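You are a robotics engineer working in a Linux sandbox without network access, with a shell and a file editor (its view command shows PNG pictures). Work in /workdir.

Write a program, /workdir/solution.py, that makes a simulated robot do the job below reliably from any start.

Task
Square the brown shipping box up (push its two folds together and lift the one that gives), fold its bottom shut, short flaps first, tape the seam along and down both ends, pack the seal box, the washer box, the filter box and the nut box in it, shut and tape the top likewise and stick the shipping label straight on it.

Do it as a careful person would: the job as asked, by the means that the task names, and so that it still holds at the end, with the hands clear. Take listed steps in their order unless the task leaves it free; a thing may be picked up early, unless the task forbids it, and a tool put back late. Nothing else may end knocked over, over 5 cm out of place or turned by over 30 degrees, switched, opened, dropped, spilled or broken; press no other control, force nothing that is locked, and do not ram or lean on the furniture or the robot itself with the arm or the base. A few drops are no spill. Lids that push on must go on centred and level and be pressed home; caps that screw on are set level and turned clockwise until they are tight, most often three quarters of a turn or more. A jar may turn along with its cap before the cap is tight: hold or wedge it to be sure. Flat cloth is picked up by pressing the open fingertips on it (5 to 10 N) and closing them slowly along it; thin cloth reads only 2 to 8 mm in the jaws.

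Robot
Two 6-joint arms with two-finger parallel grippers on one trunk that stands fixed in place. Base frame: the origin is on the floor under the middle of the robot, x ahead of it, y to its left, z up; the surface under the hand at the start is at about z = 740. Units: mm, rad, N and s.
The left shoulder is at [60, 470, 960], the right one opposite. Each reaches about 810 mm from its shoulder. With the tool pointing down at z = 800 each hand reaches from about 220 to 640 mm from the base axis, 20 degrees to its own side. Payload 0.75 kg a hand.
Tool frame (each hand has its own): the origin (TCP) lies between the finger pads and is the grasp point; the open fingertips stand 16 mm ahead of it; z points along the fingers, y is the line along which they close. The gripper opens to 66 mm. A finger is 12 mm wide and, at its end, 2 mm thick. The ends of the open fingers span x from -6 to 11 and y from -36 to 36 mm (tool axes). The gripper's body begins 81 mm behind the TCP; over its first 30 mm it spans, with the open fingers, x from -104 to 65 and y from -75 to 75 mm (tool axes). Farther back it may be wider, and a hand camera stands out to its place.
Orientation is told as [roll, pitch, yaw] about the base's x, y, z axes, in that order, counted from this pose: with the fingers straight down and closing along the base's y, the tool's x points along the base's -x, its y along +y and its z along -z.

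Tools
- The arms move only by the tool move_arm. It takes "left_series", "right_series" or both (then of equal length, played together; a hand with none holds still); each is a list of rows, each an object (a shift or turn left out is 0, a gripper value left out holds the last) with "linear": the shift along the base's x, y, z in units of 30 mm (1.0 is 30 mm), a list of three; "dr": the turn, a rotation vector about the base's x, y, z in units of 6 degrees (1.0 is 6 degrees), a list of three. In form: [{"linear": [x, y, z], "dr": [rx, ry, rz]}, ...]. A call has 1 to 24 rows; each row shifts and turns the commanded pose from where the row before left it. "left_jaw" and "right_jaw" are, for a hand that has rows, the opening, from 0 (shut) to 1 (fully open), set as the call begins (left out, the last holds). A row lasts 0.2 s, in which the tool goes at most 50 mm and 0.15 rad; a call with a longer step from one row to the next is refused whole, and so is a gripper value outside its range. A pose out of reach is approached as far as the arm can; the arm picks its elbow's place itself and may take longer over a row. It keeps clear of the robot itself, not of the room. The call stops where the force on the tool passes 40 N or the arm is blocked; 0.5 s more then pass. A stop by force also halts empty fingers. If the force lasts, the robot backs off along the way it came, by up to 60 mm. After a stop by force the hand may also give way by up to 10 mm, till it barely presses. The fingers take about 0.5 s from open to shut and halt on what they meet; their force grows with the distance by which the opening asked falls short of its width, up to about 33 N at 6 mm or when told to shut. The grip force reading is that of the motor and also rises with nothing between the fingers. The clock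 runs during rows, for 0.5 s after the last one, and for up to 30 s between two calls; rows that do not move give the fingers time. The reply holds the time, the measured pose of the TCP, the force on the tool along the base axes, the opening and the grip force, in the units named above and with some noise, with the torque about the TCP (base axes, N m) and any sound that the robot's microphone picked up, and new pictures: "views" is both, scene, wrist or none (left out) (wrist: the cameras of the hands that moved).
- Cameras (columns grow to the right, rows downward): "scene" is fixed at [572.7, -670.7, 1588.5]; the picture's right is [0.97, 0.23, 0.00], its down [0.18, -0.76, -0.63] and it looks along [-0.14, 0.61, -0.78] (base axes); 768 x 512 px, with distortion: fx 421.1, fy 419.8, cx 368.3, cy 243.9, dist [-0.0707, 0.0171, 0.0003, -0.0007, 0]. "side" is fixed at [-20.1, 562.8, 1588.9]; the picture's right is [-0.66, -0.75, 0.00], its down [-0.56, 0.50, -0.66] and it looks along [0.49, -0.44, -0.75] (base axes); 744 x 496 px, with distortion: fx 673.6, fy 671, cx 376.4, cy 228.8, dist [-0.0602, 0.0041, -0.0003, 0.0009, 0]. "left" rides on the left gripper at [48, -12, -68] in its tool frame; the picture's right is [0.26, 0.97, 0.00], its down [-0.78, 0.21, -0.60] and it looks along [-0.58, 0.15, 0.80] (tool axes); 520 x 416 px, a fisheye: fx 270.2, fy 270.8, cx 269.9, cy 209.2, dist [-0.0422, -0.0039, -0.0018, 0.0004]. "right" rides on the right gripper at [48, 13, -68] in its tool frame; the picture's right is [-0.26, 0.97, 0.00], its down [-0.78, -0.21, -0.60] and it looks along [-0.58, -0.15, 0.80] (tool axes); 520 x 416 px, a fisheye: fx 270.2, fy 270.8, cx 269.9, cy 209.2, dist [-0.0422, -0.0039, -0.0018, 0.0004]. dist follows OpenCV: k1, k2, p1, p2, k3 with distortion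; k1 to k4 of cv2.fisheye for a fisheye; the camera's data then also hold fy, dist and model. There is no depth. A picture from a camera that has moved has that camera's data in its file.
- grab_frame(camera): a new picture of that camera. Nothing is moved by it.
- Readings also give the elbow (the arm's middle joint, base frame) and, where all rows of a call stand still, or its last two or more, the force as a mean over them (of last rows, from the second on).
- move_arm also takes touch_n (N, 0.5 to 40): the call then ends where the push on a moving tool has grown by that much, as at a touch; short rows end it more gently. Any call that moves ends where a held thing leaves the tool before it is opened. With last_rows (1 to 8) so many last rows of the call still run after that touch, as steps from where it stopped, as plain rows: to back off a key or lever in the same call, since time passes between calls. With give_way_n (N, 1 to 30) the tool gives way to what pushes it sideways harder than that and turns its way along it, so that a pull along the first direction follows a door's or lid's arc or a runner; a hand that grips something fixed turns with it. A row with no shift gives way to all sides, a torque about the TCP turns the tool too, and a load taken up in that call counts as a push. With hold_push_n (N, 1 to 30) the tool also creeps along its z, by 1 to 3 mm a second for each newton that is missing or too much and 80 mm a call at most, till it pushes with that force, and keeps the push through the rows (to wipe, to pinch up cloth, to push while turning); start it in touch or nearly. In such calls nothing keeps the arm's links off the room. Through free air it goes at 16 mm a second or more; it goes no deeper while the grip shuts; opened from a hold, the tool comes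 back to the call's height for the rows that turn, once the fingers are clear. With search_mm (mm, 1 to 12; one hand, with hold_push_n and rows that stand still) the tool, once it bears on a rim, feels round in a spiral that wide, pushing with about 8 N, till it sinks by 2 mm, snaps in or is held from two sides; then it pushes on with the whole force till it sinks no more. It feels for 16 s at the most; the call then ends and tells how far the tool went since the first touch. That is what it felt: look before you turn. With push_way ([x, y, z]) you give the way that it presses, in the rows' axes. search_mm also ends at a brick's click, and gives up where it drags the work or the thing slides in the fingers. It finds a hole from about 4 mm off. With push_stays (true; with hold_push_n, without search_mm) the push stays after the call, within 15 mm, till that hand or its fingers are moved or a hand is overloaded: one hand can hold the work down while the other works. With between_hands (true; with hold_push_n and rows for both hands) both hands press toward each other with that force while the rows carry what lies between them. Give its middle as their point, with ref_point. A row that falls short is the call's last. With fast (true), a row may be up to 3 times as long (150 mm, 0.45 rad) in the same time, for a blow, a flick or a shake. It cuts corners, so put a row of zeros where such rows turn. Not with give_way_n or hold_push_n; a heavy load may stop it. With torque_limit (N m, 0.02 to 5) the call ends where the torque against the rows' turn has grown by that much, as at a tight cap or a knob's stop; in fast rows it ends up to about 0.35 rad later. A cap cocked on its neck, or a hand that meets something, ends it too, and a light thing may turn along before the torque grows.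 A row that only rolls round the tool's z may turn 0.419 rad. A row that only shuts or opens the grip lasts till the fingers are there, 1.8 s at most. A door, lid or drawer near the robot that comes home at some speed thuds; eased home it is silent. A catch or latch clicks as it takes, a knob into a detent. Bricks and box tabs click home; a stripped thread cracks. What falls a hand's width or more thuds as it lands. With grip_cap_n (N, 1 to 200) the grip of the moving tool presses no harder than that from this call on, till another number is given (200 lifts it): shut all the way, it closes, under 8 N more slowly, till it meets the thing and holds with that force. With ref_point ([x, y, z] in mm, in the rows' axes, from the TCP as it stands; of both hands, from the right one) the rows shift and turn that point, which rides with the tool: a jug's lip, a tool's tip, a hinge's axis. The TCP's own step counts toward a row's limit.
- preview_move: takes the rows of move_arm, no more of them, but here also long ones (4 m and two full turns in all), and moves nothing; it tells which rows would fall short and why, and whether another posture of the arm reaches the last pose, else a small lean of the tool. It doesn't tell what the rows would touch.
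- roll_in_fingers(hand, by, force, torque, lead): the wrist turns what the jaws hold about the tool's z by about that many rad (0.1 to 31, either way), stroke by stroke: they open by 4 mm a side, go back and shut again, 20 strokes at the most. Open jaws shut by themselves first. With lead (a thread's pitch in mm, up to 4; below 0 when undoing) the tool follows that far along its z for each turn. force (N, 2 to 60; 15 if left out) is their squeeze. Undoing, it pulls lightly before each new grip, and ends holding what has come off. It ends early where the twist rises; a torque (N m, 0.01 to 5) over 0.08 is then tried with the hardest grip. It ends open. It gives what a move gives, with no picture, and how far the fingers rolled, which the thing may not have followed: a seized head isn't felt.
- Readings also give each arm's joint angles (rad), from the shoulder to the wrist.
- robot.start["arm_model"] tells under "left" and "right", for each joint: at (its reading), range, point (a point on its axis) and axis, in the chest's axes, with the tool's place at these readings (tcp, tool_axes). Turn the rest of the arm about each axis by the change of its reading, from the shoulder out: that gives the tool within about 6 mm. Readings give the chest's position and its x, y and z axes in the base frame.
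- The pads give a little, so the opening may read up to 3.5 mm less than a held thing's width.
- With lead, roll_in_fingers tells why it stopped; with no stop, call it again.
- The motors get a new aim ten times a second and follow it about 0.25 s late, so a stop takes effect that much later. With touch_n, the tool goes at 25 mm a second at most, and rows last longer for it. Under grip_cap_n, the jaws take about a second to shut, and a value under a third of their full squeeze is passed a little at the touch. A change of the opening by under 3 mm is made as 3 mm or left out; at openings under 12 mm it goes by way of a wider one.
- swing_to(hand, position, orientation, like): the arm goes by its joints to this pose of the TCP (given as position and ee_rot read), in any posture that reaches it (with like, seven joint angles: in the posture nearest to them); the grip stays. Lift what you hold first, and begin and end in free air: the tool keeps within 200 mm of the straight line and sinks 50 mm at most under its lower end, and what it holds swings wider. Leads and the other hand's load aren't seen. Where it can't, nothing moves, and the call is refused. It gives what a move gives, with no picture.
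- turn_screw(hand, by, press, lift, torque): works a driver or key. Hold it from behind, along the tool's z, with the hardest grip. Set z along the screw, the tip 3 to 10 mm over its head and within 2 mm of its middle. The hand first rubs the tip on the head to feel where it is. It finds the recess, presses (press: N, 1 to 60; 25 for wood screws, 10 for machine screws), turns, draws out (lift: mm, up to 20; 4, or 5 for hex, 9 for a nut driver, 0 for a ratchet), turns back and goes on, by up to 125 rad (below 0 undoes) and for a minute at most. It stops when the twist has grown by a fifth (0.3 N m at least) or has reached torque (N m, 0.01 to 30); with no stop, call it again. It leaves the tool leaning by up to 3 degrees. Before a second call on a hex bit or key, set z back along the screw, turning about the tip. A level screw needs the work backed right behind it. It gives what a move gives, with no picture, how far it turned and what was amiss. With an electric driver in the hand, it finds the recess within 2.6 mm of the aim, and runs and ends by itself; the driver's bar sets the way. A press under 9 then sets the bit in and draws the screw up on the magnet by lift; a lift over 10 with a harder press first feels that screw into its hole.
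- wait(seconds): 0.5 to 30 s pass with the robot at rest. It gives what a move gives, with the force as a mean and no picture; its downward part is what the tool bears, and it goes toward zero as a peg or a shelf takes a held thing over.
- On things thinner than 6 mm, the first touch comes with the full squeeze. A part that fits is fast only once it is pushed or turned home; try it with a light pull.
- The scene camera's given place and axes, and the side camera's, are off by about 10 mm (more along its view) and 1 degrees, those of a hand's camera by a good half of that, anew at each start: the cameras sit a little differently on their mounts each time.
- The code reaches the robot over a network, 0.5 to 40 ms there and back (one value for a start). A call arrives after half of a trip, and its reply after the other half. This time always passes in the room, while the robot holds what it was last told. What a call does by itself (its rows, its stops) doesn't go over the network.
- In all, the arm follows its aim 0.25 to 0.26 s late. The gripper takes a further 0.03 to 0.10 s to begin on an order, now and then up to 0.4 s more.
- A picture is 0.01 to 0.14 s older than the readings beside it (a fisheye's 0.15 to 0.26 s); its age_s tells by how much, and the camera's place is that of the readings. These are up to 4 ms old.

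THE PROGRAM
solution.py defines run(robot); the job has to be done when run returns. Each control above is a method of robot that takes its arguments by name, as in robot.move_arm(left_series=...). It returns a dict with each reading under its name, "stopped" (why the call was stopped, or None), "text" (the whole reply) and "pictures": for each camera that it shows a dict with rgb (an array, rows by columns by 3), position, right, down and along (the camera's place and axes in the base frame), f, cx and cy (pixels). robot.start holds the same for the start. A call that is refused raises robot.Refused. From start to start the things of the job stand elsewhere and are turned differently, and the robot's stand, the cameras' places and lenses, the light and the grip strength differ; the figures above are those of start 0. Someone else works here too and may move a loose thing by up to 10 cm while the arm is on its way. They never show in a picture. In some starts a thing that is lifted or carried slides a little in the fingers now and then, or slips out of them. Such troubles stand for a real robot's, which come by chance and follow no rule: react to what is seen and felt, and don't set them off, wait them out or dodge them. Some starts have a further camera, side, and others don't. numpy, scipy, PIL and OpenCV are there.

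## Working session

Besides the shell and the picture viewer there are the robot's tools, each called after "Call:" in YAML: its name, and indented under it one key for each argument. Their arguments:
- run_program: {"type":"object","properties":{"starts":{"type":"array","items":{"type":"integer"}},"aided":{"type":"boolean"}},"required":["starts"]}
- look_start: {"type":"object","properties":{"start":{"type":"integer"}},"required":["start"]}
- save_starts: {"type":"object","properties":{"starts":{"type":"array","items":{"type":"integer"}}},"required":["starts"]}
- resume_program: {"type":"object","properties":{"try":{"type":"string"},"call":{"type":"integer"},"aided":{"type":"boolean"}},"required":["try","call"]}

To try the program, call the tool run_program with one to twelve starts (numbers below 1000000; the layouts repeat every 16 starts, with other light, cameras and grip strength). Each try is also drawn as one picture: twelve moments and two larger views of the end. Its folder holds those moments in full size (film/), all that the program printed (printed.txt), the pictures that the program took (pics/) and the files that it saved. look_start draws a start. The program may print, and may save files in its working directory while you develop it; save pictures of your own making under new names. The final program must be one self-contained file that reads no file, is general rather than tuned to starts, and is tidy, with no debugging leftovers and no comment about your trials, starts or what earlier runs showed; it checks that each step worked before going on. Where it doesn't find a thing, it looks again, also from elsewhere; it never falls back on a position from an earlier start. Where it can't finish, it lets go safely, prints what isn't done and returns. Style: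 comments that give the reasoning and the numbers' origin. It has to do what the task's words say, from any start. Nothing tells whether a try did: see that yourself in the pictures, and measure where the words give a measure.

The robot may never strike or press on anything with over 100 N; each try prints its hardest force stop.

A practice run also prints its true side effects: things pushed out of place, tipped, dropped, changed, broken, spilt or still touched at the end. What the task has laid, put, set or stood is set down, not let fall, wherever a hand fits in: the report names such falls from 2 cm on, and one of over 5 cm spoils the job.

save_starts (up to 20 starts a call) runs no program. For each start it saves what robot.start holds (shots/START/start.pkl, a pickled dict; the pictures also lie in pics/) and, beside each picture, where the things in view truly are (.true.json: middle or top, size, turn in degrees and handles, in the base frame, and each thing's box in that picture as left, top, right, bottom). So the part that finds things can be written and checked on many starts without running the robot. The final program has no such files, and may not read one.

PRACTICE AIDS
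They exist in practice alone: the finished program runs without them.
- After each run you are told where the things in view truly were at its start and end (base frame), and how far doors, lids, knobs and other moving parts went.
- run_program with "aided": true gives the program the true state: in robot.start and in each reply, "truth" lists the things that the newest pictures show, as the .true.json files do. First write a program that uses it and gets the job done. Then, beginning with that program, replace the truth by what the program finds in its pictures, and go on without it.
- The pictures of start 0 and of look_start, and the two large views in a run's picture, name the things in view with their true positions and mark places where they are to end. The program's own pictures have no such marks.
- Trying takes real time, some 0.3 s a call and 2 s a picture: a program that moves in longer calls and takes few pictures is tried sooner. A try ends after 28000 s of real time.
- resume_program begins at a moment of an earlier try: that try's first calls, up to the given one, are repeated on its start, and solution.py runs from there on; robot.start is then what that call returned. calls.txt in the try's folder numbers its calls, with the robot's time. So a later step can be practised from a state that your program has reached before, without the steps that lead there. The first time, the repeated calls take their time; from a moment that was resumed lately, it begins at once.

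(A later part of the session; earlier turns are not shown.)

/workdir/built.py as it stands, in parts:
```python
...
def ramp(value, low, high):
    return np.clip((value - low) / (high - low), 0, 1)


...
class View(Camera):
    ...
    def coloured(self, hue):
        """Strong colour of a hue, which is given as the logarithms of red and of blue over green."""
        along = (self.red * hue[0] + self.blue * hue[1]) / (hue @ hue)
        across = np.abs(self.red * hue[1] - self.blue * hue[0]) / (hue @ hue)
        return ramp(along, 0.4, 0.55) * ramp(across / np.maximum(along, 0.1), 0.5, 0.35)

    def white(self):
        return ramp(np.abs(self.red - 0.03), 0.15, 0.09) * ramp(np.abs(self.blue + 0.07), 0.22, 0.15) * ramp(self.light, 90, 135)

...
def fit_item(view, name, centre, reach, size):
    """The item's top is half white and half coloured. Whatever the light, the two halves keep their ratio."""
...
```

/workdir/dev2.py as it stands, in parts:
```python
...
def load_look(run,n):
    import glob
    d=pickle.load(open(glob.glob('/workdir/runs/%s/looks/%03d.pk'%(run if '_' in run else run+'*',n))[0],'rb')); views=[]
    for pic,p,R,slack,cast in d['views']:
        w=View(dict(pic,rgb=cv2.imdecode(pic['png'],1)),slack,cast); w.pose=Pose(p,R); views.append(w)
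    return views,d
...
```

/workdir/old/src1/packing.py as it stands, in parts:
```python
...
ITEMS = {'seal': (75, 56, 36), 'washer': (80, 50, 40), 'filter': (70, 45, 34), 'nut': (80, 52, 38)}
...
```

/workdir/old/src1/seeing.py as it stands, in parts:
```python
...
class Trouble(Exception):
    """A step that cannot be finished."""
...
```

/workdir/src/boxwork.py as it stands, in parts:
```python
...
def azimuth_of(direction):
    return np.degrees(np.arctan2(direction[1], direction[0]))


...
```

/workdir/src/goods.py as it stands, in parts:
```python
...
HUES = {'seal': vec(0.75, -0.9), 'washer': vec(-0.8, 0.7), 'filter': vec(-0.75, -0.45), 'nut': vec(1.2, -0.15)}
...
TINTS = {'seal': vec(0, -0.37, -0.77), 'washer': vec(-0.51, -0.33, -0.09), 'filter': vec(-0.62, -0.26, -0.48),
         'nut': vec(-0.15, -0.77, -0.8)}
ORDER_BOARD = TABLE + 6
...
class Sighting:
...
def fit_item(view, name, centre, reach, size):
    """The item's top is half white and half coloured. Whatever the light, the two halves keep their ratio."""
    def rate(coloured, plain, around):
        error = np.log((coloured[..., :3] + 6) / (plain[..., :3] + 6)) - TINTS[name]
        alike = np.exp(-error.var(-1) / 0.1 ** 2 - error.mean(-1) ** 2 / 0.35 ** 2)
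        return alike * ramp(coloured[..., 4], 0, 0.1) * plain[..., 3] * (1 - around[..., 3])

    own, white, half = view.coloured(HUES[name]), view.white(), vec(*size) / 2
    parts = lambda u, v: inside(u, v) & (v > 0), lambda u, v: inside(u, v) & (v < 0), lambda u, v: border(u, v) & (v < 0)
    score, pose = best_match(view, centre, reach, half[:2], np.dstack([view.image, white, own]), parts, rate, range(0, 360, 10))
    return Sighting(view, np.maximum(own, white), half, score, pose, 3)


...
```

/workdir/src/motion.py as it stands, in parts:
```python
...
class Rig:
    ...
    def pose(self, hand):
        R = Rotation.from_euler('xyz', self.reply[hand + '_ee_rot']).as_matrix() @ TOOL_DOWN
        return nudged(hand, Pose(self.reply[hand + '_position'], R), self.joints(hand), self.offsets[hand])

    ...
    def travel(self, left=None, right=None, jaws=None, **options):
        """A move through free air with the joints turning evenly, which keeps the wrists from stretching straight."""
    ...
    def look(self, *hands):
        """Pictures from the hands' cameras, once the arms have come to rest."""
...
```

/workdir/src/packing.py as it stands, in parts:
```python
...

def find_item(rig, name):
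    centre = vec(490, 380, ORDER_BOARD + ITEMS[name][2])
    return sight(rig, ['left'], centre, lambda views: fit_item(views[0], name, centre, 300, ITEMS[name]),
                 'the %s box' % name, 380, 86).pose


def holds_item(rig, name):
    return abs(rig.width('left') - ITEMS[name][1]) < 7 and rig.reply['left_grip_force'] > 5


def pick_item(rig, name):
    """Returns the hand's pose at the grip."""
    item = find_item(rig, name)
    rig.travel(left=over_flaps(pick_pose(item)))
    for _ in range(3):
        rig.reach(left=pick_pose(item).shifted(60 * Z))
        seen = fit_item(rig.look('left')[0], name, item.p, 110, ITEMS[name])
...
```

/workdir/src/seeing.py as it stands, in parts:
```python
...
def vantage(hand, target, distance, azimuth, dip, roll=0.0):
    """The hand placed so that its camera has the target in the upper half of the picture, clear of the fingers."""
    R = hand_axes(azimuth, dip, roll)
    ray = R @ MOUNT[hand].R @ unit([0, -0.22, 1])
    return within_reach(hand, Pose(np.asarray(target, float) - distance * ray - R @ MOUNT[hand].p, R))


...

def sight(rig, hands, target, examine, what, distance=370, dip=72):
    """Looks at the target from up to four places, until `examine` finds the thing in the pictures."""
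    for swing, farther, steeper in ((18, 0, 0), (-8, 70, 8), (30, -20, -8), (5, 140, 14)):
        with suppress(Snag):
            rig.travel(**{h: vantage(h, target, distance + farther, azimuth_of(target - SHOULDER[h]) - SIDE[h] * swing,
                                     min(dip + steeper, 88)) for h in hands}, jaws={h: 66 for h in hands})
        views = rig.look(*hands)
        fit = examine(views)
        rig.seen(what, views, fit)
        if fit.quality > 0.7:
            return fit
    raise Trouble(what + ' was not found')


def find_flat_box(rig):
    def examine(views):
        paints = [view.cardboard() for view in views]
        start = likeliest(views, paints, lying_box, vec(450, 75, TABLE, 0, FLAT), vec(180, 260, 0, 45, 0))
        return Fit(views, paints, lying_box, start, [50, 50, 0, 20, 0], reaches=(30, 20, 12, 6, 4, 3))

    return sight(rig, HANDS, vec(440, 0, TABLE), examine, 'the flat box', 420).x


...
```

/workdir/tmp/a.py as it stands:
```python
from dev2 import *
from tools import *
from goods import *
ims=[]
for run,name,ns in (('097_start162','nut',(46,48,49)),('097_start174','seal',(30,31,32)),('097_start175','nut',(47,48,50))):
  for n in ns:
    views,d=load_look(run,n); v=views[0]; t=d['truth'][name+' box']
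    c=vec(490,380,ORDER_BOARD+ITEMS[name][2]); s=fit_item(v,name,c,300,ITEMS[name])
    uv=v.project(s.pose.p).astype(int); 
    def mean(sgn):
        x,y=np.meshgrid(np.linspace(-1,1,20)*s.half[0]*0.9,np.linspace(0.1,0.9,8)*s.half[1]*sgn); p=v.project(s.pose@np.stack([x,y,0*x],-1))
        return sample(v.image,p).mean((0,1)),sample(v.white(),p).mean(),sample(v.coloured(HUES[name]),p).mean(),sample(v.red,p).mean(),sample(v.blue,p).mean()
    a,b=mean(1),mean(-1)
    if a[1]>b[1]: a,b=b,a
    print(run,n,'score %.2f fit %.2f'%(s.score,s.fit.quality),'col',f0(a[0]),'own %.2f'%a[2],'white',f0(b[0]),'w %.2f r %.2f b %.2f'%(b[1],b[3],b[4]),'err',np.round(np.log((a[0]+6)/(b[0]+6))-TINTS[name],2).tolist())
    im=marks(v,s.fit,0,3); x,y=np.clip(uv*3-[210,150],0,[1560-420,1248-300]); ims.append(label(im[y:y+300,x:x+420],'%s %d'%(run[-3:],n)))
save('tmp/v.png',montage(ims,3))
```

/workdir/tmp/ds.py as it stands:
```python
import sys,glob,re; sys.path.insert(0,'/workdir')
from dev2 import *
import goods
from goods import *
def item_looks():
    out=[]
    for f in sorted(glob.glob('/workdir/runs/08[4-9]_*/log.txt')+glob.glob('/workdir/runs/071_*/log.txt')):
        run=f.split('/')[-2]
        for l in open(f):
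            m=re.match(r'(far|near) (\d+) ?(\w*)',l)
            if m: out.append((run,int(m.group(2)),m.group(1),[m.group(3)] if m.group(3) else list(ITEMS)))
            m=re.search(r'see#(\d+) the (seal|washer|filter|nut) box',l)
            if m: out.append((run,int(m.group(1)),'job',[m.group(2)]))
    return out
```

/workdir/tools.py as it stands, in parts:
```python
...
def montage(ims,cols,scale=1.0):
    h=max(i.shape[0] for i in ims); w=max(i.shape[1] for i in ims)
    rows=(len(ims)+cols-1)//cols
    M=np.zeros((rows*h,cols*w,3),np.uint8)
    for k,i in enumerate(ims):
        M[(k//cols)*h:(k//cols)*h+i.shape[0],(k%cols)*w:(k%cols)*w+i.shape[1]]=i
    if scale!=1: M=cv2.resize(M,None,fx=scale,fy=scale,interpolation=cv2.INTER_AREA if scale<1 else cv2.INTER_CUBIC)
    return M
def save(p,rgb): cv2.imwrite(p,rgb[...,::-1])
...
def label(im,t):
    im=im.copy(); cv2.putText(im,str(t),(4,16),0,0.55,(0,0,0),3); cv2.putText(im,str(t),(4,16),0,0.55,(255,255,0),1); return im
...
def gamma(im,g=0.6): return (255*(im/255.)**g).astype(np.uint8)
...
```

```bash
cd /workdir; python3 - <<'E'
import re
s=open('src/goods.py').read()
old=s[s.index("    def rate(coloured, plain, around):"):s.index("    own, white, half =")]
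new='''    def rate(coloured, plain, around):
        ratio = np.log((coloured[..., :3] + 6) / (plain[..., :3] + 6))
        # Blur and glare make the colour paler, by up to a third.
        error = ratio - np.clip(ratio @ tint / (tint @ tint), 0.65, 1.1)[..., None] * tint
        alike = np.exp(-error.var(-1) / 0.1 ** 2 - error.mean(-1) ** 2 / 0.35 ** 2)
        return alike * ramp(coloured[..., 4], 0, 0.1) * plain[..., 3] * (1 - around[..., 3])

'''
s=s.replace(old,new).replace("own, white, half = view.coloured(HUES[name]), view.white(), vec(*size) / 2","own, white, tint, half = view.coloured(HUES[name]), view.white(), TINTS[name], vec(*size) / 2")
open('src/goods.py','w').write(s)
s=open('tmp/ds.py').read()
s=s.replace("glob.glob('/workdir/runs/071_*/log.txt')","glob.glob('/workdir/runs/071_*/log.txt')+glob.glob('/workdir/runs/09[0-9]_*/log.txt')")
open('tmp/ds.py','w').write(s)
E
./py tmp/a.py; time ./py tmp/w4.py
```

```text
097_start162 46 score 0.72 fit 0.82 col [174 102 97] own 0.53 white [199 198 198] w 0.89 r 0.09 b -0.09 err [0.02, 0.13, 0.12]
097_start162 48 score 0.70 fit 0.83 col [180 107 102] own 0.49 white [205 203 202] w 0.88 r 0.09 b -0.10 err [0.02, 0.16, 0.15]
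097_start162 49 score 0.71 fit 0.83 col [190 114 109] own 0.50 white [217 214 213] w 0.87 r 0.09 b -0.09 err [0.02, 0.16, 0.16]
097_start174 30 score 0.41 fit 0.13 col [152 120 85] own 0.32 white [194 193 184] w 0.77 r 0.05 b -0.12 err [-0.24, -0.09, 0.03]
097_start174 31 score 0.63 fit 0.92 col [240 174 117] own 0.62 white [246 244 235] w 1.00 r 0.05 b -0.10 err [-0.03, 0.05, 0.09]
097_start174 32 score 0.53 fit 0.80 col [250 195 134] own 0.58 white [252 252 249] w 1.00 r 0.04 b -0.08 err [-0.01, 0.12, 0.17]
097_start175 47 score 0.44 fit 0.10 col [115 84 85] own 0.31 white [145 154 158] w 0.61 r 0.00 b -0.05 err [-0.08, 0.19, 0.21]
097_start175 48 score 0.29 fit 0.79 col [91 56 54] own 0.33 white [104 109 108] w 0.33 r 0.01 b -0.10 err [0.03, 0.16, 0.16]
097_start175 50 score 0.39 fit 0.85 col [103 69 68] own 0.30 white [188 191 191] w 0.84 r 0.07 b -0.09 err [-0.43, -0.19, -0.17]
144.7246584892273
seal False 54 score [0.25 0.54 0.77] fitq [0.13 0.67 0.84] false [0.13 0.28 0.41] err [  9.19  14.08 452.74] yaw [ 0.71  3.28 61.38]
washer False 62 score [0.56 0.64 0.77] fitq [0.58 0.7  0.83] false [0.18 0.28 0.33] err [ 7.55 10.97 15.04] yaw [0.73 2.27 4.34]
filter False 45 score [0.58 0.71 0.81] fitq [0.59 0.67 0.81] false [0.   0.08 0.18] err [ 7.86 12.84 13.58] yaw [0.68 1.87 5.08]
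nut False 50 score [0.23 0.44 0.78] fitq [0.1  0.65 0.83] false [0.01 0.04 0.12] err [ 7.57 12.96 31.15] yaw [0.74 3.39 7.5 ]
seal True 24 score [0.78 0.83 0.86] fitq [0.74 0.75 0.9 ] false [0. 0. 0.] err [ 7.18 10.2  12.56] yaw [0.47 1.01 1.33]
washer True 21 score [0.62 0.71 0.78] fitq [0.75 0.77 0.89] false [0. 0. 0.] err [ 6.56 10.97 13.26] yaw [0.45 0.84 1.24]
filter True 20 score [0.74 0.79 0.87] fitq [0.74 0.81 0.92] false [0. 0. 0.] err [ 7.07  9.79 11.78] yaw [0.47 0.91 1.3 ]
nut True 18 score [0.58 0.79 0.85] fitq [0.61 0.71 0.92] false [0. 0. 0.] err [ 7.2  11.19 12.02] yaw [0.49 1.01 1.25]
('085_start102', 9, 'seal', np.False_) [ 0.36  0.72  0.31 -4.8   8.95  0.17  7.15]
('085_start103', 10, 'nut', np.False_) [  0.23   0.45   0.    13.33 -28.15  -0.2   -2.68]
('085_start109', 10, 'seal', np.False_) [  0.25   0.13   0.   -20.11   0.06  -0.04 -49.3 ]
('085_start111', 8, 'nut', np.False_) [ 0.4   0.2   0.02 17.36  8.85 -0.38 -7.5 ]
('085_start111', 10, 'nut', np.False_) [ 0.55  0.65  0.04 -7.32  7.17 -1.07 -6.4 ]
('097_start162', 47, 'nut', np.False_) [ 0.26  0.68  0.01 -5.34  1.89  0.09 -3.34]
('097_start174', 30, 'seal', np.False_) [   0.41    0.13    0.41  203.02 -404.67   -0.23   61.38]
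('097_start175', 47, 'nut', np.False_) [ 0.44  0.1   0.   20.48  8.23 -0.14 -7.  ]
('097_start175', 48, 'nut', np.False_) [ 0.29  0.79  0.03 -9.63  2.06  0.78 -0.5 ]
real	2m25.053s
user	4m31.925s
sys	0m1.273s
```

```bash
cd /workdir; python3 - <<'E'
s=open('src/seeing.py').read()
old=s[s.index("def sight("):s.index("def find_flat_box")]
new='''def look_at(rig, hands, target, distance, dip, swing):
    with suppress(Snag):
        rig.travel(**{h: vantage(h, target, distance, azimuth_of(target - SHOULDER[h]) - SIDE[h] * swing, min(dip, 88))
                      for h in hands}, jaws={h: 66 for h in hands})
    return rig.look(*hands)


def sight(rig, hands, target, examine, what, distance=370, dip=72):
    """Looks at the target from up to four places, until `examine` finds the thing in the pictures."""
    for swing, farther, steeper in ((18, 0, 0), (-8, 70, 8), (30, -20, -8), (5, 140, 14)):
        views = look_at(rig, hands, target, distance + farther, dip + steeper, swing)
        fit = examine(views)
        rig.seen(what, views, fit)
        if fit.quality > 0.7:
            return fit
    raise Trouble(what + ' was not found')


'''
s=s.replace(old,new); open('src/seeing.py','w').write(s)
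s=open('src/packing.py').read()
old=s[s.index("def find_item("):s.index("def holds_item")]
new='''def find_item(rig, name):
    """Looks over the order board from several places. What may be the item, but is half hidden by a finger or shows
    poorly, gets a closer look."""
    middle = vec(490, 380, ORDER_BOARD + ITEMS[name][2])
    for x, y, distance, swing in ((0, 0, 380, 18), (-110, 0, 380, -8), (0, -110, 420, 30), (0, 110, 420, 5), (0, 0, 520, 0)):
        target = middle + vec(x, y, 0)
        for far in (distance, 300):
            seen = fit_item(look_at(rig, ['left'], target, far, 86, swing)[0], name, middle, 300, ITEMS[name])
            rig.seen('the %s box' % name, None, seen)
            if seen.quality > 0.7:
                return seen.pose
            target = middle + np.clip(seen.pose.p - middle, [-190, -200, 0], [90, 200, 0])
    raise Trouble('the %s box was not found' % name)


'''
s=s.replace(old,new); open('src/packing.py','w').write(s)
E
grep -h -E "track|seen grip|true grip|^tape |   top" runs/097_start167/log.txt | cut -c1-420 | tail -12; echo; for r in 097_start172 097_start163; do grep -h -E "track|seen grip|true grip|^tape " runs/$r/log.txt | cut -c1-420; echo; done; sed -n '/def true_grip/,/^def /p;/def gun_pose/,/^def /p' exp3.py
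```

```text
   top [367.9 -18.5 919.0] -31.3
   top [375.5 -30.2 918.8] -31.9
   top [373.1 -28.8 918.0] -35.5
   top [370.8 -30.6 917.4] -35.5
   top [380.5 -24.0 917.6] -35.8
   top [381.5 -26.9 917.4] -35.8
   seen grip [-195.1 33.6 -1.8] delta 38.0 twist -0.6
   track [125 10 -63][127 7 -64][125 7 -43][126 8 -18][118 12 7][116 11 8][125 9 -0][122 -0 3][25 2 11][-27 -9 11][-71 -13 11][-103 -15 11][-132 -21 -2][-132 -21 -5][-125 -29 -27][-125 -28 -35][-126 -28 -73][-127 -25 -87][-161 -23 -79][-178 -17 -38][-176 -19 -1][-177 -21 -3] dl 38 w22.5
   top [385.9 -18.1 917.8] -33.3
tape ########### ----- #####
   top [388.5 -22.8 917.4] -33.0
   seen grip [-191.4 33.8 -1.8] delta 41.6 twist -1.2

   seen grip [-195.4 33.4 -0.5] delta 40.4 twist -0.6
   track [126 5 -61][125 6 -64][124 1 -41][125 3 -16][114 6 9][104 9 11][96 10 12][51 5 11][6 3 11][-34 -1 11][-79 -4 11][-124 -12 1][-145 -10 6][-143 -7 -9][-127 -6 -18][-129 -1 -28][-127 -4 -57][-126 -6 -73][-159 -5 -69][-177 5 -30][-177 1 24]S[-179 4 74] dl 38 w22.7
tape ########### ##### #####
   seen grip [-192.7 33.5 1.5] delta 40.4 twist -0.4
   track [125 2 -64][125 2 -64][127 -0 -45]S[126 1 -26][125 2 1][117 3 7][118 5 5][77 3 11][30 1 10][-27 -7 10][-74 -9 10][-103 -7 12][-138 -13 3][-136 -11 -9][-125 -13 -22][-126 -15 -32][-126 -17 -64][-125 -17 -79][-160 -15 -74][-163 5 -37][-167 9 16][-170 10 60] dl 38 w22.7
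tape ########### ----- #####
   seen grip [-199.5 33.4 -1.6] delta 39.2 twist -0.1
   track [125 3 -61][125 1 -61][125 -3 -41]S[128 1 -22][116 4 6][109 3 11][100 9 11][54 5 12][6 4 12][-31 5 11][-76 2 11][-110 1 11][-141 0 4][-140 1 -7][-127 -0 -18][-127 6 -28][-127 2 -58]S[-127 -1 -75][-159 1 -68][-170 5 -33][-173 8 18]S[-176 13 64] dl 37 w23.0
tape ########### ##### #####

   seen grip [-193.2 33.4 0.5] delta 38.7 twist -0.3
   track [126 13 -63][125 9 -64][124 7 -45][127 8 -19][119 11 5][116 12 9][123 9 1][99 4 11][26 -6 10][-32 -12 11][-77 -17 10][-121 -23 2][-143 -25 4][-145 -23 -12][-126 -19 -19][-127 -10 -30][-128 -10 -59][-129 -12 -77][-159 -15 -70][-172 -8 -34][-174 -7 22][-177 -8 67]S dl 36 w22.7
tape ########### ##### #####
   seen grip [-195.1 33.5 -3.2] delta 39.0 twist -0.4
   track [128 -10 -63][126 -10 -62][125 -14 -44]S[126 -11 -24][119 -8 5][117 -7 8][119 -8 4][70 1 11][26 -4 11][-25 -3 11][-73 -1 10][-106 -1 11][-139 0 2][-141 2 -9][-125 0 -20][-125 2 -30][-125 -0 -60]S[-126 -1 -77][-161 1 -79][-171 9 -35][-170 16 16]S[-173 18 62] dl 38 w22.7
tape ########### ##### #####

def true_grip(rig):
    """tool pose in the gun's frame, from the truth"""
    g=things(rig.reply).get('red tape gun'); H=rig.pose('right')
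    if not g: return None
    c,h=vec(*g['centre']),vec(*g['handles'][0])
    R=Rotation.align_vectors([unit(c-h),-H.R[:,1]],[unit(vec(93,17,0)),Y],weights=[100,1])[0].as_matrix()
    K=Pose(c-R@vec(-141.5,50.5,0),R); G=K.inv()@H
    P('   grip p',f1(G.p),'delta %.1f'%np.degrees(np.arctan2(-G.R[2,2],G.R[0,2])),'twist %.1f'%np.degrees(np.arcsin(G.R[1,2])),'w %.1f'%rig.width('right'))
    return G
def jpath(hand,poses,n=10,bent=1):
def gun_pose(rig):
    g=things(rig.reply).get('red tape gun'); H=rig.pose('right')
    if not g: return None
    c,h=vec(*g['centre']),vec(*g['handles'][0])
    R=Rotation.align_vectors([unit(c-h),-H.R[:,1]],[unit(vec(93,17,0)),Y],weights=[100,1])[0].as_matrix()
    return Pose(c-R@vec(-141.5,50.5,0),R)
def gunlog(rig,T,G,tag=''):
```

```bash
cd /workdir; sed -n '/=== tape1/,$p' runs/097_start167/log.txt | cut -c1-200; cat src/geo.py | sed -n '60,154p'
```

```text
=== tape1 t300 n208
held l e[2 -8 29] F[-4 2 25] r e[2 5 5] F[-3 -2 -2] [327 -83 866] y-35.0 t90 c88 bb=90 fb=90 lb=90 rb=90 ft=3
  see#20 the box q0.89 n156 [3 -2 -0 1 0 -0 93 80 85 86 86] | [327 -84 866] y-35.0 t90 c87 bb=90 fb=90 lb=90 rb=90 ft=4
   top [381.5 -26.9 917.4] -35.8
  see#21 the tape gun q0.74 n61 [1 2 -0 0 0 0] | 
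  see#22 the tape gun q0.65 n44 [-0 2 0 0 0 -0] | [415 -237 775] y2.0 t0
  see#23 the grip q0.49 n46 [5 -0 -2 0 14 0] | 
   seen grip [-195.1 33.6 -1.8] delta 38.0 twist -0.6
   grip p [-196.8 40.5 -0.8] delta 37.7 twist 0.8 w 21.6
   SHORT ('roll', 104) ['right hand out of reach, approached as f:row 7 (row 7: the arm is stretched; short by 7.0 mm and 0.01']
   SHORT ('roll', 104) ['right hand out of reach, approached as f:row 2 (row 2: the arm is stretched; short by 5.0 mm and 0.01']
   SHORT ('roll', 104) ['right hand out of reach, approached as f:row 3 (row 3: the arm is stretched; short by 8.0 mm and 0.01']
   SHORT ('roll', 104) ['right hand out of reach, approached as f:row 1 (row 1: the arm is stretched; short by 7.0 mm and 0.01']
   track [125 10 -63][127 7 -64][125 7 -43][126 8 -18][118 12 7][116 11 8][125 9 -0][122 -0 3][25 2 11][-27 -9 11][-71 -13 11][-103 -15 11][-132 -21 -2][-132 -21 -5][-125 -29 -27][-125 -28 -35][-126 -
  see#24 the grip q0.31 n12 [5 -0 0 -0 5 -1] | 
  see#25 the tape gun q0.73 n62 [10 -7 -0 0 0 -0] | [426 -241 775] y1.0 t0
  see#26 the box q0.86 n242 [-2 10 0 -0 0 3 93 81 75 65 85] | [338 -77 866] y-33.0 t90 c87 bb=90 fb=90 lb=90 rb=90
   top [385.9 -18.1 917.8] -33.3
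tape ########### ----- #####
held l e[2 -4 28] F[-4 5 25] r e[5 2 -2] F[-8 -4 -1] [338 -81 866] y-33.0 t90 c87 bb=90 fb=90 lb=90 rb=90 ft=2
  see#28 the box q0.90 n129 [5 -2 -0 1 0 0 93 80 87 56 77] | [337 -81 866] y-33.0 t90 c87 bb=90 fb=90 lb=90 rb=90 ft=3
   top [388.5 -22.8 917.4] -33.0
  see#29 the tape gun q0.76 n64 [0 -0 -0 0 0 0] | 
  see#30 the tape gun q0.62 n43 [0 2 0 0 0 -0] | [426 -241 775] y1.0 t0
   HEARD stopped in row 5 (right hand): the held thing left the tool; the commanded pose is now the measured one
   STOP ('grasp_gun', 64) stopped in row 5 (right hand): the held thing left the tool; the comma {'right': '[47 12 137 -87 24 -58]'}
  see#31 the tape gun q0.76 n65 [-15 -16 0 0 0 1] | 
  see#32 the tape gun q0.64 n44 [1 2 0 0 0 -0] | [412 -256 775] y2.0 t0
  see#33 the grip q0.51 n52 [1 -0 -1 1 10 1] | 
   seen grip [-191.4 33.8 -1.8] delta 41.6 twist -1.2
   grip p [-191.5 40.4 0.9] delta 40.1 twist -0.2 w 21.6
  see#34 the tape gun q0.00 n0 [0 0 0 0 0 0] | [252 -89 839] y-26.0 t83
  see#35 the tape gun q0.33 n27 [-155 223 0 0 0 -38] | 
  see#36 the tape gun q0.00 n0 [0 0 0 0 0 0] | 
  see#37 the tape gun q0.18 n17 [-209 284 0 0 0 -29] | [252 -89 839] y-26.0 t83
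TROUBLE the tape gun was not found
        return Pose(about + R @ (self.p - about), R @ self.R)

    def towards(self, other, s):
        return Pose(self.p + s * (other.p - self.p), from_rotvec(s * rotvec(other.R @ self.R.T)) @ self.R)


class Camera:
    def __init__(self, pic):
        self.rgb = pic.get('rgb')
        R = np.column_stack([pic['right'], pic['down'], pic['along']]).astype(float)
        self.pose = Pose(pic['position'], Rotation.from_matrix(R).as_matrix())
        self.f = vec(pic['f'], pic.get('fy', pic['f']))
        self.c = vec(pic['cx'], pic['cy'])
        self.k = np.array(pic.get('dist', [0] * 5), float)
        self.fisheye = pic.get('model') == 'fisheye'

    def project(self, points, pose=None):
        pose = pose or self.pose
        q = (np.asarray(points, float) - pose.p) @ pose.R
        k = self.k
        if self.fisheye:
            r = np.hypot(q[..., 0], q[..., 1]) + 1e-9
            t = np.minimum(np.arctan2(r, q[..., 2]), 1.6)
            t2 = t * t
            d = q[..., :2] * (t * (1 + t2 * (k[0] + t2 * (k[1] + t2 * (k[2] + t2 * k[3])))) / r)[..., None]
        else:
            n = np.clip(q[..., :2] / np.maximum(q[..., 2:], 1e-3), -1.6, 1.6)
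            x, y = n[..., 0], n[..., 1]
            r2 = x * x + y * y
            g = 1 + r2 * (k[0] + r2 * (k[1] + r2 * k[4]))
            d = np.stack([x * g + 2 * k[2] * x * y + k[3] * (r2 + 2 * x * x),
                          y * g + k[2] * (r2 + 2 * y * y) + 2 * k[3] * x * y], -1)
        return d * self.f + self.c

    def rays(self, pixels, pose=None):
        px = np.asarray(pixels, float).reshape(-1, 1, 2)
        K = np.array([[self.f[0], 0, self.c[0]], [0, self.f[1], self.c[1]], [0, 0, 1]])
        n = (cv2.fisheye.undistortPoints(px, K, self.k[:4]) if self.fisheye
             else cv2.undistortPoints(px, K, self.k)).reshape(-1, 2)
        d = np.column_stack([n, np.ones(len(n))]) @ (pose or self.pose).R.T
        return d / np.linalg.norm(d, axis=1, keepdims=True)

    def on_level(self, pixels, z):
        d = self.rays(pixels)
        return self.pose.p + d * ((z - self.pose.p[2]) / d[:, 2])[:, None]

    def resample(self, points):
        uv = self.project(points).astype(np.float32)
        return cv2.remap(self.rgb, uv[..., 0], uv[..., 1], cv2.INTER_LINEAR)


UPPER_ARM, ELBOW_KINK, FOREARM, HAND = 305.94, np.arctan2(60, 300), 300.0, 199.7
SHOULDER = {'left': vec(60, 470, 960), 'right': vec(60, -470, 960)}
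SIDE = {'left': 1.0, 'right': -1.0}


def joints_for(hand, pose, bent=1):
    """The six joint angles of a pose (elbow up, wrist bent down for 1, up for -1), and the reach to spare."""
    w = pose.p - HAND * pose.R[:, 2] - SHOULDER[hand]
    az = np.arctan2(w[1], w[0])
    r, d = np.hypot(w[0], w[1]), np.linalg.norm(w)
    bend = np.arccos(np.clip((d * d - UPPER_ARM ** 2 - FOREARM ** 2) / (2 * UPPER_ARM * FOREARM), -1, 1))
    upper = np.arctan2(r, w[2]) - np.arctan2(FOREARM * np.sin(bend), UPPER_ARM + FOREARM * np.cos(bend))
    M = (from_rotvec(Z * az) @ from_rotvec(Y * (upper + bend))).T @ pose.R
    s = -SIDE[hand]
    q = vec(s * az, upper - ELBOW_KINK, bend + ELBOW_KINK, s * np.arctan2(bent * M[1, 2], bent * M[0, 2]),
            bent * np.arccos(np.clip(M[2, 2], -1, 1)), s * np.arctan2(bent * M[2, 1], -bent * M[2, 0]))
    return q, UPPER_ARM + FOREARM - d


def wrap(a):
    return (a + np.pi) % (2 * np.pi) - np.pi


def forward(hand, q):
    """Tool pose of six joint angles, with the joints' axes and a point on each."""
    s = -SIDE[hand]
    R1 = from_rotvec(Z * s * q[0])
    elbow = SHOULDER[hand] + R1 @ from_rotvec(Y * (q[1] + ELBOW_KINK)) @ (Z * UPPER_ARM)
    R3 = R1 @ from_rotvec(Y * (q[1] + q[2]))
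    wrist = elbow + R3[:, 2] * FOREARM
    R4 = R3 @ from_rotvec(Z * s * q[3])
    R = R4 @ from_rotvec(Y * q[4]) @ from_rotvec(Z * s * q[5])
    axes = np.array([Z * s, R1[:, 1], R1[:, 1], R3[:, 2] * s, R4[:, 1], R[:, 2] * s])
    points = np.array([SHOULDER[hand], SHOULDER[hand], elbow, wrist, wrist, wrist])
    return Pose(wrist + HAND * R[:, 2], R), axes, points


def jacobian(hand, q):
    """Columns: the TCP's shift (m) and turn (rad) for each joint."""
    pose, axes, points = forward(hand, q)
    return np.vstack([np.cross(axes, pose.p - points).T / 1000, axes.T])


JOINT_LOW, JOINT_HIGH = vec(-3.05, -1.815, 0.035, -3.05, -1.83, -3.05), vec(3.05, 1.222, 3.107, 3.05, 2.2, 3.05)
```

```bash
cd /workdir; cat src/closing.py
```

```text
from squaring import *

LONG_HINGE, SHORT_HINGE = vec(0, 76.75, -1.75), vec(111.75, 0, -5.75)
# The long flaps are worked a little off the middle, towards the left arm, which has less reach to spare.
ALONG = -20.0


def hinge_of(out):
    return out * (abs(out[0]) * SHORT_HINGE[0] + abs(out[1]) * LONG_HINGE[1]) + Z * (SHORT_HINGE[2] if out[0] else LONG_HINGE[2])


def flap_axes(out, angle):
    """Direction from hinge to edge, and outer normal, of a flap folded inward by `angle` (axes of the top)."""
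    a = np.radians(angle)
    return np.cos(a) * Z - np.sin(a) * out, np.cos(a) * out + np.sin(a) * Z


def short_pose(hand, angle):
    """Shut fingertips on the outer face of the short flap on that hand's side. Both hands lean 15 degrees towards the
    right shoulder, which lifts the bulky end of the camera mount over the upright long flaps and spares the right arm's
    reach; the tips go 24 mm the other way, so that the grippers' racks pass between the long flaps."""
    if hand == 'left':
        R = turn(X, 15) @ hand_axes(0, np.interp(angle, [90, 150], [66, 82]), -90)
    else:
        R = turn(X, np.interp(angle, [20, 60], [25, 15])) @ hand_axes(180, np.interp(angle, [90, 150], [82, 86]), 90)
    out = -SIDE[hand] * X
    up, normal = flap_axes(out, angle)
    radius = np.interp(angle, [0, 50], [58, 46])
    return touching(hinge_of(out) + radius * up + BOARD / 2 * normal + 24 * Y, normal, R)


def long_pose(hand, angle):
    """Shut fingertips on the outer face of the long flap on that hand's side."""
    out = SIDE[hand] * Y
    R = hand_axes(5, 61) if hand == 'left' else hand_axes(95, 56)
    up, normal = flap_axes(out, angle)
    radius = np.interp(angle, [30, 90], [62, 48])
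    return touching(hinge_of(out) + ALONG * X + radius * up + BOARD / 2 * normal, normal, R)


def pinch_pose(hand, angle):
    """The hand astride the long flap on its side."""
    dip = np.interp(angle, [-25, -10], [55, 68]) if hand == 'left' else 85
    upright = Pose([ALONG - 3, SIDE[hand] * 76.75, 50], hand_axes(0, dip))
    return upright.turned(turn(X, SIDE[hand] * angle), hinge_of(SIDE[hand] * Y))


def back_stop(gap):
    return touching(vec(ALONG, -HALF_W - gap, -16), -Y, hand_axes(90, 57))


def crease_force(angle, rest, full):
    """A crease is elastic over the first 45 degrees and then yields at about the same moment."""
    return full * np.clip((angle - rest) / 35, 0, 1)


def above(top, pose):
    """The pose lifted until the fingertips clear the upright flaps."""
    return pose.shifted(max(0, top.p[2] + 115 - pose.p[2]) * Z)


def fold_short_flaps(job):
    """A crease keeps two thirds of a fold that is held for some seconds, so 152 degrees leave the flaps level."""
    rig, top, rests = job.rig, job.box.top, {'left': job.box.left, 'right': job.box.right}
    start = {h: top @ short_pose(h, rests[h] - 16) for h in HANDS}
    rig.travel(**{h: above(top, p) for h, p in start.items()}, jaws={h: 0 for h in HANDS})
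    rig.reach(**{h: p.shifted(35 * Z) for h, p in start.items()})
    rig.reach(**start, step=12)
    angles = {h: np.r_[np.linspace(rests[h] - 4, 152, 14), 152, 152] for h in HANDS}
    paths = {h: [top @ short_pose(h, a) for a in angles[h]] for h in HANDS}
    forces = {h: [-top.R @ flap_axes(-SIDE[h] * X, a)[1] * crease_force(a, rests[h], 7) for a in angles[h]] for h in HANDS}
    rig.push(paths, forces, limit=15)
    rig.note('deep')
    rig.wait(6)
    rig.move(**{h: [top @ short_pose(h, 120), top @ short_pose(h, 90), above(top, top @ short_pose(h, 90))]
                for h in HANDS}, step=15)


def pinch_flap(rig, hand, top, angle):
    pose = top @ pinch_pose(hand, angle)
    clear = pose.shifted(55 * top.R @ flap_axes(SIDE[hand] * Y, angle)[0])
    rig.travel(**{hand: above(top, clear)}, jaws={hand: 44})
    rig.reach(**{hand: clear})
    rig.reach(**{hand: pose}, step=15)
    rig.move(jaws={hand: 0}, rest=3, grip_cap_n=200)
    if rig.width(hand) < 1:
        raise Snag('the flap is not between the fingers')


def leave_flap(rig, hand, top, angle):
    rig.move(jaws={hand: 40}, rest=2)
    rig.anchor(hand)
    clear = rig.aim[hand].shifted(55 * top.R @ flap_axes(SIDE[hand] * Y, angle)[0])
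    rig.move(**{hand: [clear, above(top, clear)]}, step=20)


def off_spot(box, spot, distance, angle):
    return any(np.greater(apart(box.top, level([*spot, box.top.p[2]], SPOT_YAW)), (distance, angle)))


def drag_box(job, spot):
    """By the far flap, or by the near one if the box stands out of the left hand's reach."""
    rig, box = job.rig, job.box
    goal = level([*spot, box.top.p[2]], SPOT_YAW)
    near = joints_for('left', (box.top @ pinch_pose('left', box.far)).shifted(55 * Z))[1] > 0
    hand, other, angle = ('left', 'right', box.far) if near else ('right', 'left', box.near)
    park(rig, other)
    pinch_flap(rig, hand, box.top, angle)
    rig.reach(**{hand: goal @ pinch_pose(hand, angle)}, step=10)
    leave_flap(rig, hand, goal, angle)
    box.top = goal


def drag_to_spot(job):
    drag_box(job, job.spot)


def fold_near_flap(job):
    """The left hand holds the far flap. It gives by a centimetre, and the box with it, so the right hand follows."""
    rig, top, rest = job.rig, job.box.top, job.box.near
    pinch_flap(rig, 'left', top, job.box.far)
    hold, across = rig.pose('left'), top.R[:, 1]
    start = top @ long_pose('right', rest - 14)
    beside = start.shifted(-across * np.interp(rest, [-30, 0], [30, 5]))
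    rig.travel(right=above(top, beside), jaws={'right': 0})
    rig.reach(right=[beside, start], step=20)
    angle, shift = rest - 8, 0.0
    for _ in range(16):
        to = min(90, angle + 15)
        force = -top.R @ flap_axes(-Y, to)[1] * crease_force(to, rest, 9)
        rig.move(right=rig.loaded('right', (top @ long_pose('right', to)).shifted(shift * across), (force, TIP)),
                 left=rig.loaded('left', hold, (-across * (force @ across), np.zeros(3))), step=8)
        shift = (rig.pose('left').p - hold.p) @ across
        _, y, z = top.inv() @ (rig.pose('right') @ TIP) - hinge_of(-Y) - shift * Y
        angle = np.degrees(np.arctan2(y, z) + np.arcsin(min(1, 6 / np.hypot(y, z))))
        if to == 90:
            break
    rig.note('near down')
    rig.wait(2)
    rig.move(right=[(top @ long_pose('right', a)).shifted(shift * across) for a in (70, 45, 20)]
             + [(top @ back_stop(30)).shifted(70 * Z)], left=hold, step=15)
    leave_flap(rig, 'left', top, job.box.far)


def fold_far_flap(job):
    """The right hand, which is stiff that way, backs the near wall."""
    rig, top, rest = job.rig, job.box.top, job.box.far
    start = top @ long_pose('left', rest - 16)
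    beside = start.shifted(top.R[:, 1] * np.interp(rest, [-30, 0], [25, 5]))
    rig.travel(left=above(top, beside), right=above(top, top @ back_stop(25)), jaws={'left': 0, 'right': 60})
    rig.reach(left=[beside, start], right=[(top @ back_stop(25)).shifted(30 * Z), top @ back_stop(15)], step=20)
    rig.move(right=top @ back_stop(-3), step=6)
    angles = np.r_[np.arange(rest - 4, 85, 11), 90, 90, 90]
    rig.push({'left': [top @ long_pose('left', a) for a in angles]},
             {'left': [-top.R @ flap_axes(Y, a)[1] * crease_force(a, rest, 8) for a in angles]}, limit=15, every=1)
    rig.note('far down')
    rig.wait(2)
    rig.move(left=[top @ long_pose('left', a) for a in (75, 55, 35)] + [(top @ long_pose('left', 25)).shifted(40 * Z)], step=15)
    rig.move(right=(top @ back_stop(50)).shifted(70 * Z))


def fold_flaps(job):
    """Short flaps first. The long ones spring back to about 50 degrees, from where one hand can press both down."""
    for _ in range(12):
        box = job.box
        expected = box.flaps.copy()
        if off_spot(box, job.spot, 14, 5) and max(box.near, box.far) < 20:
            step = drag_to_spot
        elif min(box.left, box.right) < 78 and max(box.near, box.far) < 20:
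            step, expected[:2] = fold_short_flaps, 90
        elif box.near < 38:
            step, expected[2] = fold_near_flap, 50
        elif box.far < 38:
            step, expected[3] = fold_far_flap, 50
        else:
            return
        job.rig.note('-- ' + step.__name__, '')
        try:
            step(job)
        except Snag:
            withdraw(job.rig, box.top.p[2] + 115)
        see_box(job, expected)
    raise Trouble('the flaps could not be folded')
```

```bash
cd /workdir; cat > tmp/tr.py <<'E'
import glob,re,numpy as np
# all tape tracks with the top before and the result after
for f in sorted(glob.glob('/workdir/runs/0[7-9]*/log.txt')):
    top=None; L=open(f).read().split('\n'); sh=0
    for i,l in enumerate(L):
        if l.startswith('   top'): top=l[7:]
        if "SHORT ('roll'" in l: sh+=1
        if 'track' in l:
            pts=re.findall(r'\[(-?\d+) (-?\d+) (-?\d+)\](S?)',l); 
            res=next((m for m in L[i:] if m.startswith('tape ')),'')
            print(f.split('/')[-2][:12].ljust(12),top,'sh',sh,' '.join('%3d'%int(p[1]) for p in [pts[k] for k in (1,3,5,7,8,9,10,11,12,14,15,16,17,18)]),res[5:]); sh=0
E
python3 tmp/tr.py
```

```text
074_start15  [384.1 -36.2 917.1] -35.6 sh 1   8   7  11  -5   2 -13 -15 -18 -24 -21 -19 -23 -23 -24 #########-# ####- #####
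074_start15  [389.2 -34.2 917.2] -34.0 sh 0  14  13  15  13   9   5   3  -4  -6  -5  -2  -4  -5  -7 ########### ##### #####
084_start17  [387.0 -43.0 917.7] -30.6 sh 0   5   6  10   6   0   0  -4 -11 -11  -8  -5   1   4   1 ########### ##### #####
084_start19  [396.0 -33.8 917.9] -32.6 sh 0   7   6  10   7  -1  -2 -10 -14 -18 -14  -6  -8  -8 -12 ########### ##### #####
084_start20  [381.7 -41.1 918.0] -34.2 sh 0   6   2   8   5   1  -4  -8 -15 -20 -17 -16 -11  -9 -11 ########### ##### #####
084_start22  [389.2 -16.2 917.4] -33.5 sh 1   6   6  10   6  -2  -1  -6  -6  -9  -5  -6  -9 -11  -7 -########## ##### #####
084_start22  [392.2 -12.7 917.4] -31.5 sh 1   2   4   6  -8   3 -10 -11 -15 -22 -19 -15 -14 -15 -15 ########### ##### #####
084_start22  [385.8 -19.7 843.8] -29.7 sh 0  -6  -1   2   0  -7  -2  -1  -1  -1  -5  -7  -7  -9   7 ########### ##### #####
084_start25  [385.7 -34.9 917.0] -31.8 sh 0   4   3   8  -8  -3 -11 -15 -17 -23 -22 -17 -17 -16 -19 ########--# ##### #####
084_start25  [387.4 -32.8 917.2] -31.0 sh 0   1  -2   4   2  -8  -8 -16 -22 -22 -20 -16 -17 -17 -21 ########### ##### #####
092_start129 [389.3 -45.3 917.2] -32.1 sh 0   3   3   5   4  -4  -8  -9 -19 -21 -14 -13 -16 -17 -20 ########### ##### #####
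092_start129 [366.1 -50.4 843.3] -29.1 sh 0 -12 -12 -10  -8 -11  -9  -3  -2  -2  -2  -2   0  -4   0 ########### ##### #####
092_start133 [390.5 -36.5 917.2] -32.9 sh 1   4   1   8   2  -3  -9 -14 -26 -25 -22 -22 -22 -23 -26 ########### ##### #####
092_start133 [393.2 -42.2 842.9] -29.9 sh 0 -17 -16 -12  -7 -10  -7  -5  -6  -6  -6  -9  -9 -10   1 ########### ##### #####
097_start162 [388.9 -39.9 917.4] -32.8 sh 0   3   2   6   3  -3  -5 -11 -18 -17 -14 -11 -12 -14 -15 ########### ##### #####
097_start163 [403.8 -42.5 917.9] -33.5 sh 0   9   8  12   4  -6 -12 -17 -23 -25 -19 -10 -10 -12 -15 ########### ##### #####
097_start163 [395.3 -52.2 844.4] -29.7 sh 0 -10 -11  -7   1  -4  -3  -1  -1   0   0   2   0  -1   1 ########### ##### #####
097_start167 [381.5 -26.9 917.4] -35.8 sh 4   7   8  11   0   2  -9 -13 -15 -21 -29 -28 -28 -25 -23 ########### ----- #####
097_start172 [376.8 -42.7 917.3] -34.3 sh 0   6   3   9   5   3  -1  -4 -12 -10  -6  -1  -4  -6  -5 ########### ##### #####
097_start172 [380.4 -41.3 844.1] -33.4 sh 0   2   1   3   3   1  -7  -9  -7 -13 -13 -15 -17 -17 -15 ########### ----- #####
097_start172 [379.6 -36.7 844.3] -32.6 sh 0   1   1   3   5   4   5   2   1   0   0   6   2  -1   1 ########### ##### #####
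097_start174 [376.6 -42.5 917.4] -32.3 sh 0   4   7   7   6   0  -2  -7 -15 -12 -10  -9  -6  -8  -6 ########### ##### #####
097_start175 [387.0 -47.3 917.1] -35.2 sh 0   4   5   9   7   2   3   2  -3  -4  -3  -4  -6  -7  -6 ########### ##### #####
```

```bash
cd /workdir; sed -n '/=== tape2/,/=== stick/p' runs/097_start172/log.txt | cut -c1-170; sed -n '600,603p' runs/097_start172/calls.txt | cut -c1-300; ls runs/097_start172; cat tools.py | head -60
```

```text
=== tape2 t810 n582
held l e[6 -6 27] F[-2 1 23] r e[1 3 6] F[1 1 -2] [336 -102 792] y147.0 t90 c90 bb=90 fb=90 rb=90 bt=90 ft=90 lt=90 rt=90
  see#55 the box q0.92 n149 [0 -0 0 0 0 0 90 82 83 92 86] | [336 -102 792] y147.0 t90 c90 bb=90 fb=90 rb=90 bt=90 ft=90 lt=90 rt=90
   top [380.4 -41.3 844.1] -33.4
  see#56 the tape gun q0.75 n62 [1 0 0 0 0 0] | 
  see#57 the tape gun q0.72 n49 [-0 0 0 0 0 -1] | [409 -266 775] y1.0 t0
  see#58 the grip q0.55 n56 [2 0 -5 0 12 0] | 
   seen grip [-192.7 33.5 1.5] delta 40.4 twist -0.4
   grip p [-193.9 38.1 1.1] delta 37.8 twist 0.6 w 21.6
   track [125 2 -64][125 2 -64][127 -0 -45]S[126 1 -26][125 2 1][117 3 7][118 5 5][77 3 11][30 1 10][-27 -7 10][-74 -9 10][-103 -7 12][-138 -13 3][-136 -11 -9][-125 -13 -
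  see#59 the grip q0.58 n28 [4 0 3 0 1 -1] | 
  see#60 the tape gun q0.78 n66 [-4 -4 0 0 0 2] | [407 -270 775] y3.0 t0
  see#61 the box q0.88 n239 [-5 4 0 0 0 1 90 82 82 83 84] | [335 -96 792] y148.0 t90 c90 rb=90 bt=90 ft=90 lt=90 rt=90
   top [378.6 -35.6 844.2] -32.8
tape ########### ----- #####
held l e[4 -4 26] F[-4 7 24] r e[6 2 -4] F[-6 -3 0] [336 -98 792] y148.0 t90 c90 bb=90 fb=90 rb=90 bt=90 ft=90 lt=90 rt=90
  see#63 the box q0.89 n125 [1 -0 0 -0 0 0 91 83 84 62 81] | [336 -98 792] y148.0 t90 c90 bb=90 fb=90 rb=90 bt=90 ft=90 lt=90 rt=90
   top [379.6 -36.7 844.3] -32.6
  see#64 the tape gun q0.72 n61 [0 0 -0 0 0 0] | 
  see#65 the tape gun q0.69 n44 [1 0 0 0 0 -1] | [407 -270 775] y3.0 t0
  see#66 the grip q0.51 n48 [9 0 -3 0 13 -0] | 
   seen grip [-199.5 33.4 -1.6] delta 39.2 twist -0.1
   grip p [-201.7 38.2 0.8] delta 37.7 twist 0.5 w 21.6
   track [125 3 -61][125 1 -61][125 -3 -41]S[128 1 -22][116 4 6][109 3 11][100 9 11][54 5 12][6 4 12][-31 5 11][-76 2 11][-110 1 11][-141 0 4][-140 1 -7][-127 -0 -18][-12
  see#67 the grip q0.42 n17 [4 -0 1 -0 0 -1] | 
   SHORT ('return_gun', 131) ["right hand out of reach, approached as f:row 1 (row 1: the arm would meet the robot's body; short by "]
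   SHORT ('return_gun', 131) ["right hand out of reach, approached as f:row 1 (row 1: the arm would meet the robot's body; short by "]
   SHORT ('return_gun', 131) ["right hand out of reach, approached as f:row 1 (row 1: the arm would meet the robot's body; short by "]
   SHORT ('return_gun', 132) ["right hand out of reach, approached as f:row 1 (row 1: the arm would meet the robot's body; short by "]
   SHORT ('return_gun', 132) ["right hand out of reach, approached as f:row 1 (row 1: the arm would meet the robot's body; short by "]
   SHORT ('return_gun', 132) ["right hand out of reach, approached as f:row 1 (row 1: the arm would meet the robot's body; short by "]
   SHORT ('return_gun', 132) ["right hand out of reach, approached as f:row 1 (row 1: the arm would meet the robot's body; short by "]
   SNAG reach return_gun 132
  see#68 the grip q0.22 n12 [2 0 -2 -0 -5 -1] | 
  see#69 the tape gun q0.78 n57 [12 -1 -0 0 0 0] | [420 -270 775] y3.0 t0
  see#70 the box q0.86 n220 [-2 3 0 -0 -0 1 90 82 83 64 85] | [337 -96 792] y149.0 t90 c90 rb=90 bt=90 ft=90 lt=90 rt=90
   top [379.5 -33.2 844.3] -31.8
tape ########### ##### #####
=== stick_label t1072 n764
600 832.4 s move_arm
601 833.7 s move_arm
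602 834.5 s move_arm
603 835.2 s move_arm
calls.txt
ck_end.pk
ck_fold1.pk
ck_fold2.pk
ck_pack.pk
ck_square_box.pk
ck_stand_up.pk
ck_stick_label.pk
ck_survey.pk
ck_tape1.pk
ck_tape2.pk
ck_turn_over.pk
film
film.png
log.txt
looks
pics
printed.txt
solution.py
import json,pickle,sys
import numpy as np, cv2
def load(n): return pickle.load(open(f'/workdir/shots/{n}/start.pkl','rb'))
def truth(n):
    out={}
    import glob
    for f in glob.glob(f'/workdir/shots/{n}/pics/*.true.json'):
        for t in json.load(open(f))['things']: out.setdefault(t['name'],t)
    return out
def montage(ims,cols,scale=1.0):
    h=max(i.shape[0] for i in ims); w=max(i.shape[1] for i in ims)
    rows=(len(ims)+cols-1)//cols
    M=np.zeros((rows*h,cols*w,3),np.uint8)
    for k,i in enumerate(ims):
        M[(k//cols)*h:(k//cols)*h+i.shape[0],(k%cols)*w:(k%cols)*w+i.shape[1]]=i
    if scale!=1: M=cv2.resize(M,None,fx=scale,fy=scale,interpolation=cv2.INTER_AREA if scale<1 else cv2.INTER_CUBIC)
    return M
def save(p,rgb): cv2.imwrite(p,rgb[...,::-1])
def rd(p): return cv2.imread(p)[...,::-1].copy()
def label(im,t):
    im=im.copy(); cv2.putText(im,str(t),(4,16),0,0.55,(0,0,0),3); cv2.putText(im,str(t),(4,16),0,0.55,(255,255,0),1); return im
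sys.path.insert(0,'/workdir/src')
from geo import *
def plane_view(cam,o,u,v,w,h,s):
    """o: top-left, u: right dir, v: down dir, s px/mm"""
    a,b=np.meshgrid(np.arange(int(w*s))/s,np.arange(int(h*s))/s)
    return cam.resample(np.asarray(o,float)+a[...,None]*np.asarray(u,float)+b[...,None]*np.asarray(v,float))
def grid(im,s,x0,y0,sx=1,sy=1,d=20):
    im=im.copy(); o=im.copy()
    for k in range(0,int(im.shape[1]/s)+1,d):
        cv2.line(o,(int(k*s),0),(int(k*s),im.shape[0]),(0,255,255),1); cv2.putText(im,str(x0+sx*k),(int(k*s)+2,12),0,0.4,(255,255,0),1); cv2.putText(o,str(x0+sx*k),(int(k*s)+2,12),0,0.4,(255,255,0),1)
    for k in range(0,int(im.shape[0]/s)+1,d):
        cv2.line(o,(0,int(k*s)),(im.shape[1],int(k*s)),(0,255,255),1); cv2.putText(im,str(y0+sy*k),(2,int(k*s)+12),0,0.4,(255,255,0),1); cv2.putText(o,str(y0+sy*k),(2,int(k*s)+12),0,0.4,(255,255,0),1)
    return cv2.addWeighted(im,0.7,o,0.3,0)
def gamma(im,g=0.6): return (255*(im/255.)**g).astype(np.uint8)
def marks(view,fit,v=0,s=1.0,crop=None):
    im=cv2.resize(gamma(view.rgb,0.75),None,fx=s,fy=s,interpolation=cv2.INTER_CUBIC)
    for uv,rim,good,tr in zip(*fit.marks[v]):
        if np.abs(uv).max()<5000: cv2.circle(im,tuple(np.round(((uv+.5)*s-.5)*16).astype(int)),20,((0,255,0) if rim else (0,255,255)) if good else ((255,0,0) if rim else (255,0,255)),-1,cv2.LINE_AA,4)
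    return im
```

```bash
cd /workdir; cat > tmp/a.py <<'E'
from dev2 import *
from tools import *
from taping import *
ims=[]
for run,n in (('097_start172',62),('097_start172',71),('097_start167',27),('092_start133',None)):
    if n is None:
        L=open('/workdir/runs/%s/log.txt'%run).read().split('\n'); i=[k for k,l in enumerate(L) if l.startswith('tape ')][0]
        n=int([l for l in L[:i] if 'see#' in l][-1].split('#')[1].split()[0])+1
    views,d=load_look(run,n); ims.append(label(gamma(views[0].rgb,0.8),'%s %d'%(run,n)))
save('tmp/v.png',montage(ims,2))
E
./py tmp/a.py
```

```text
(no output)
```

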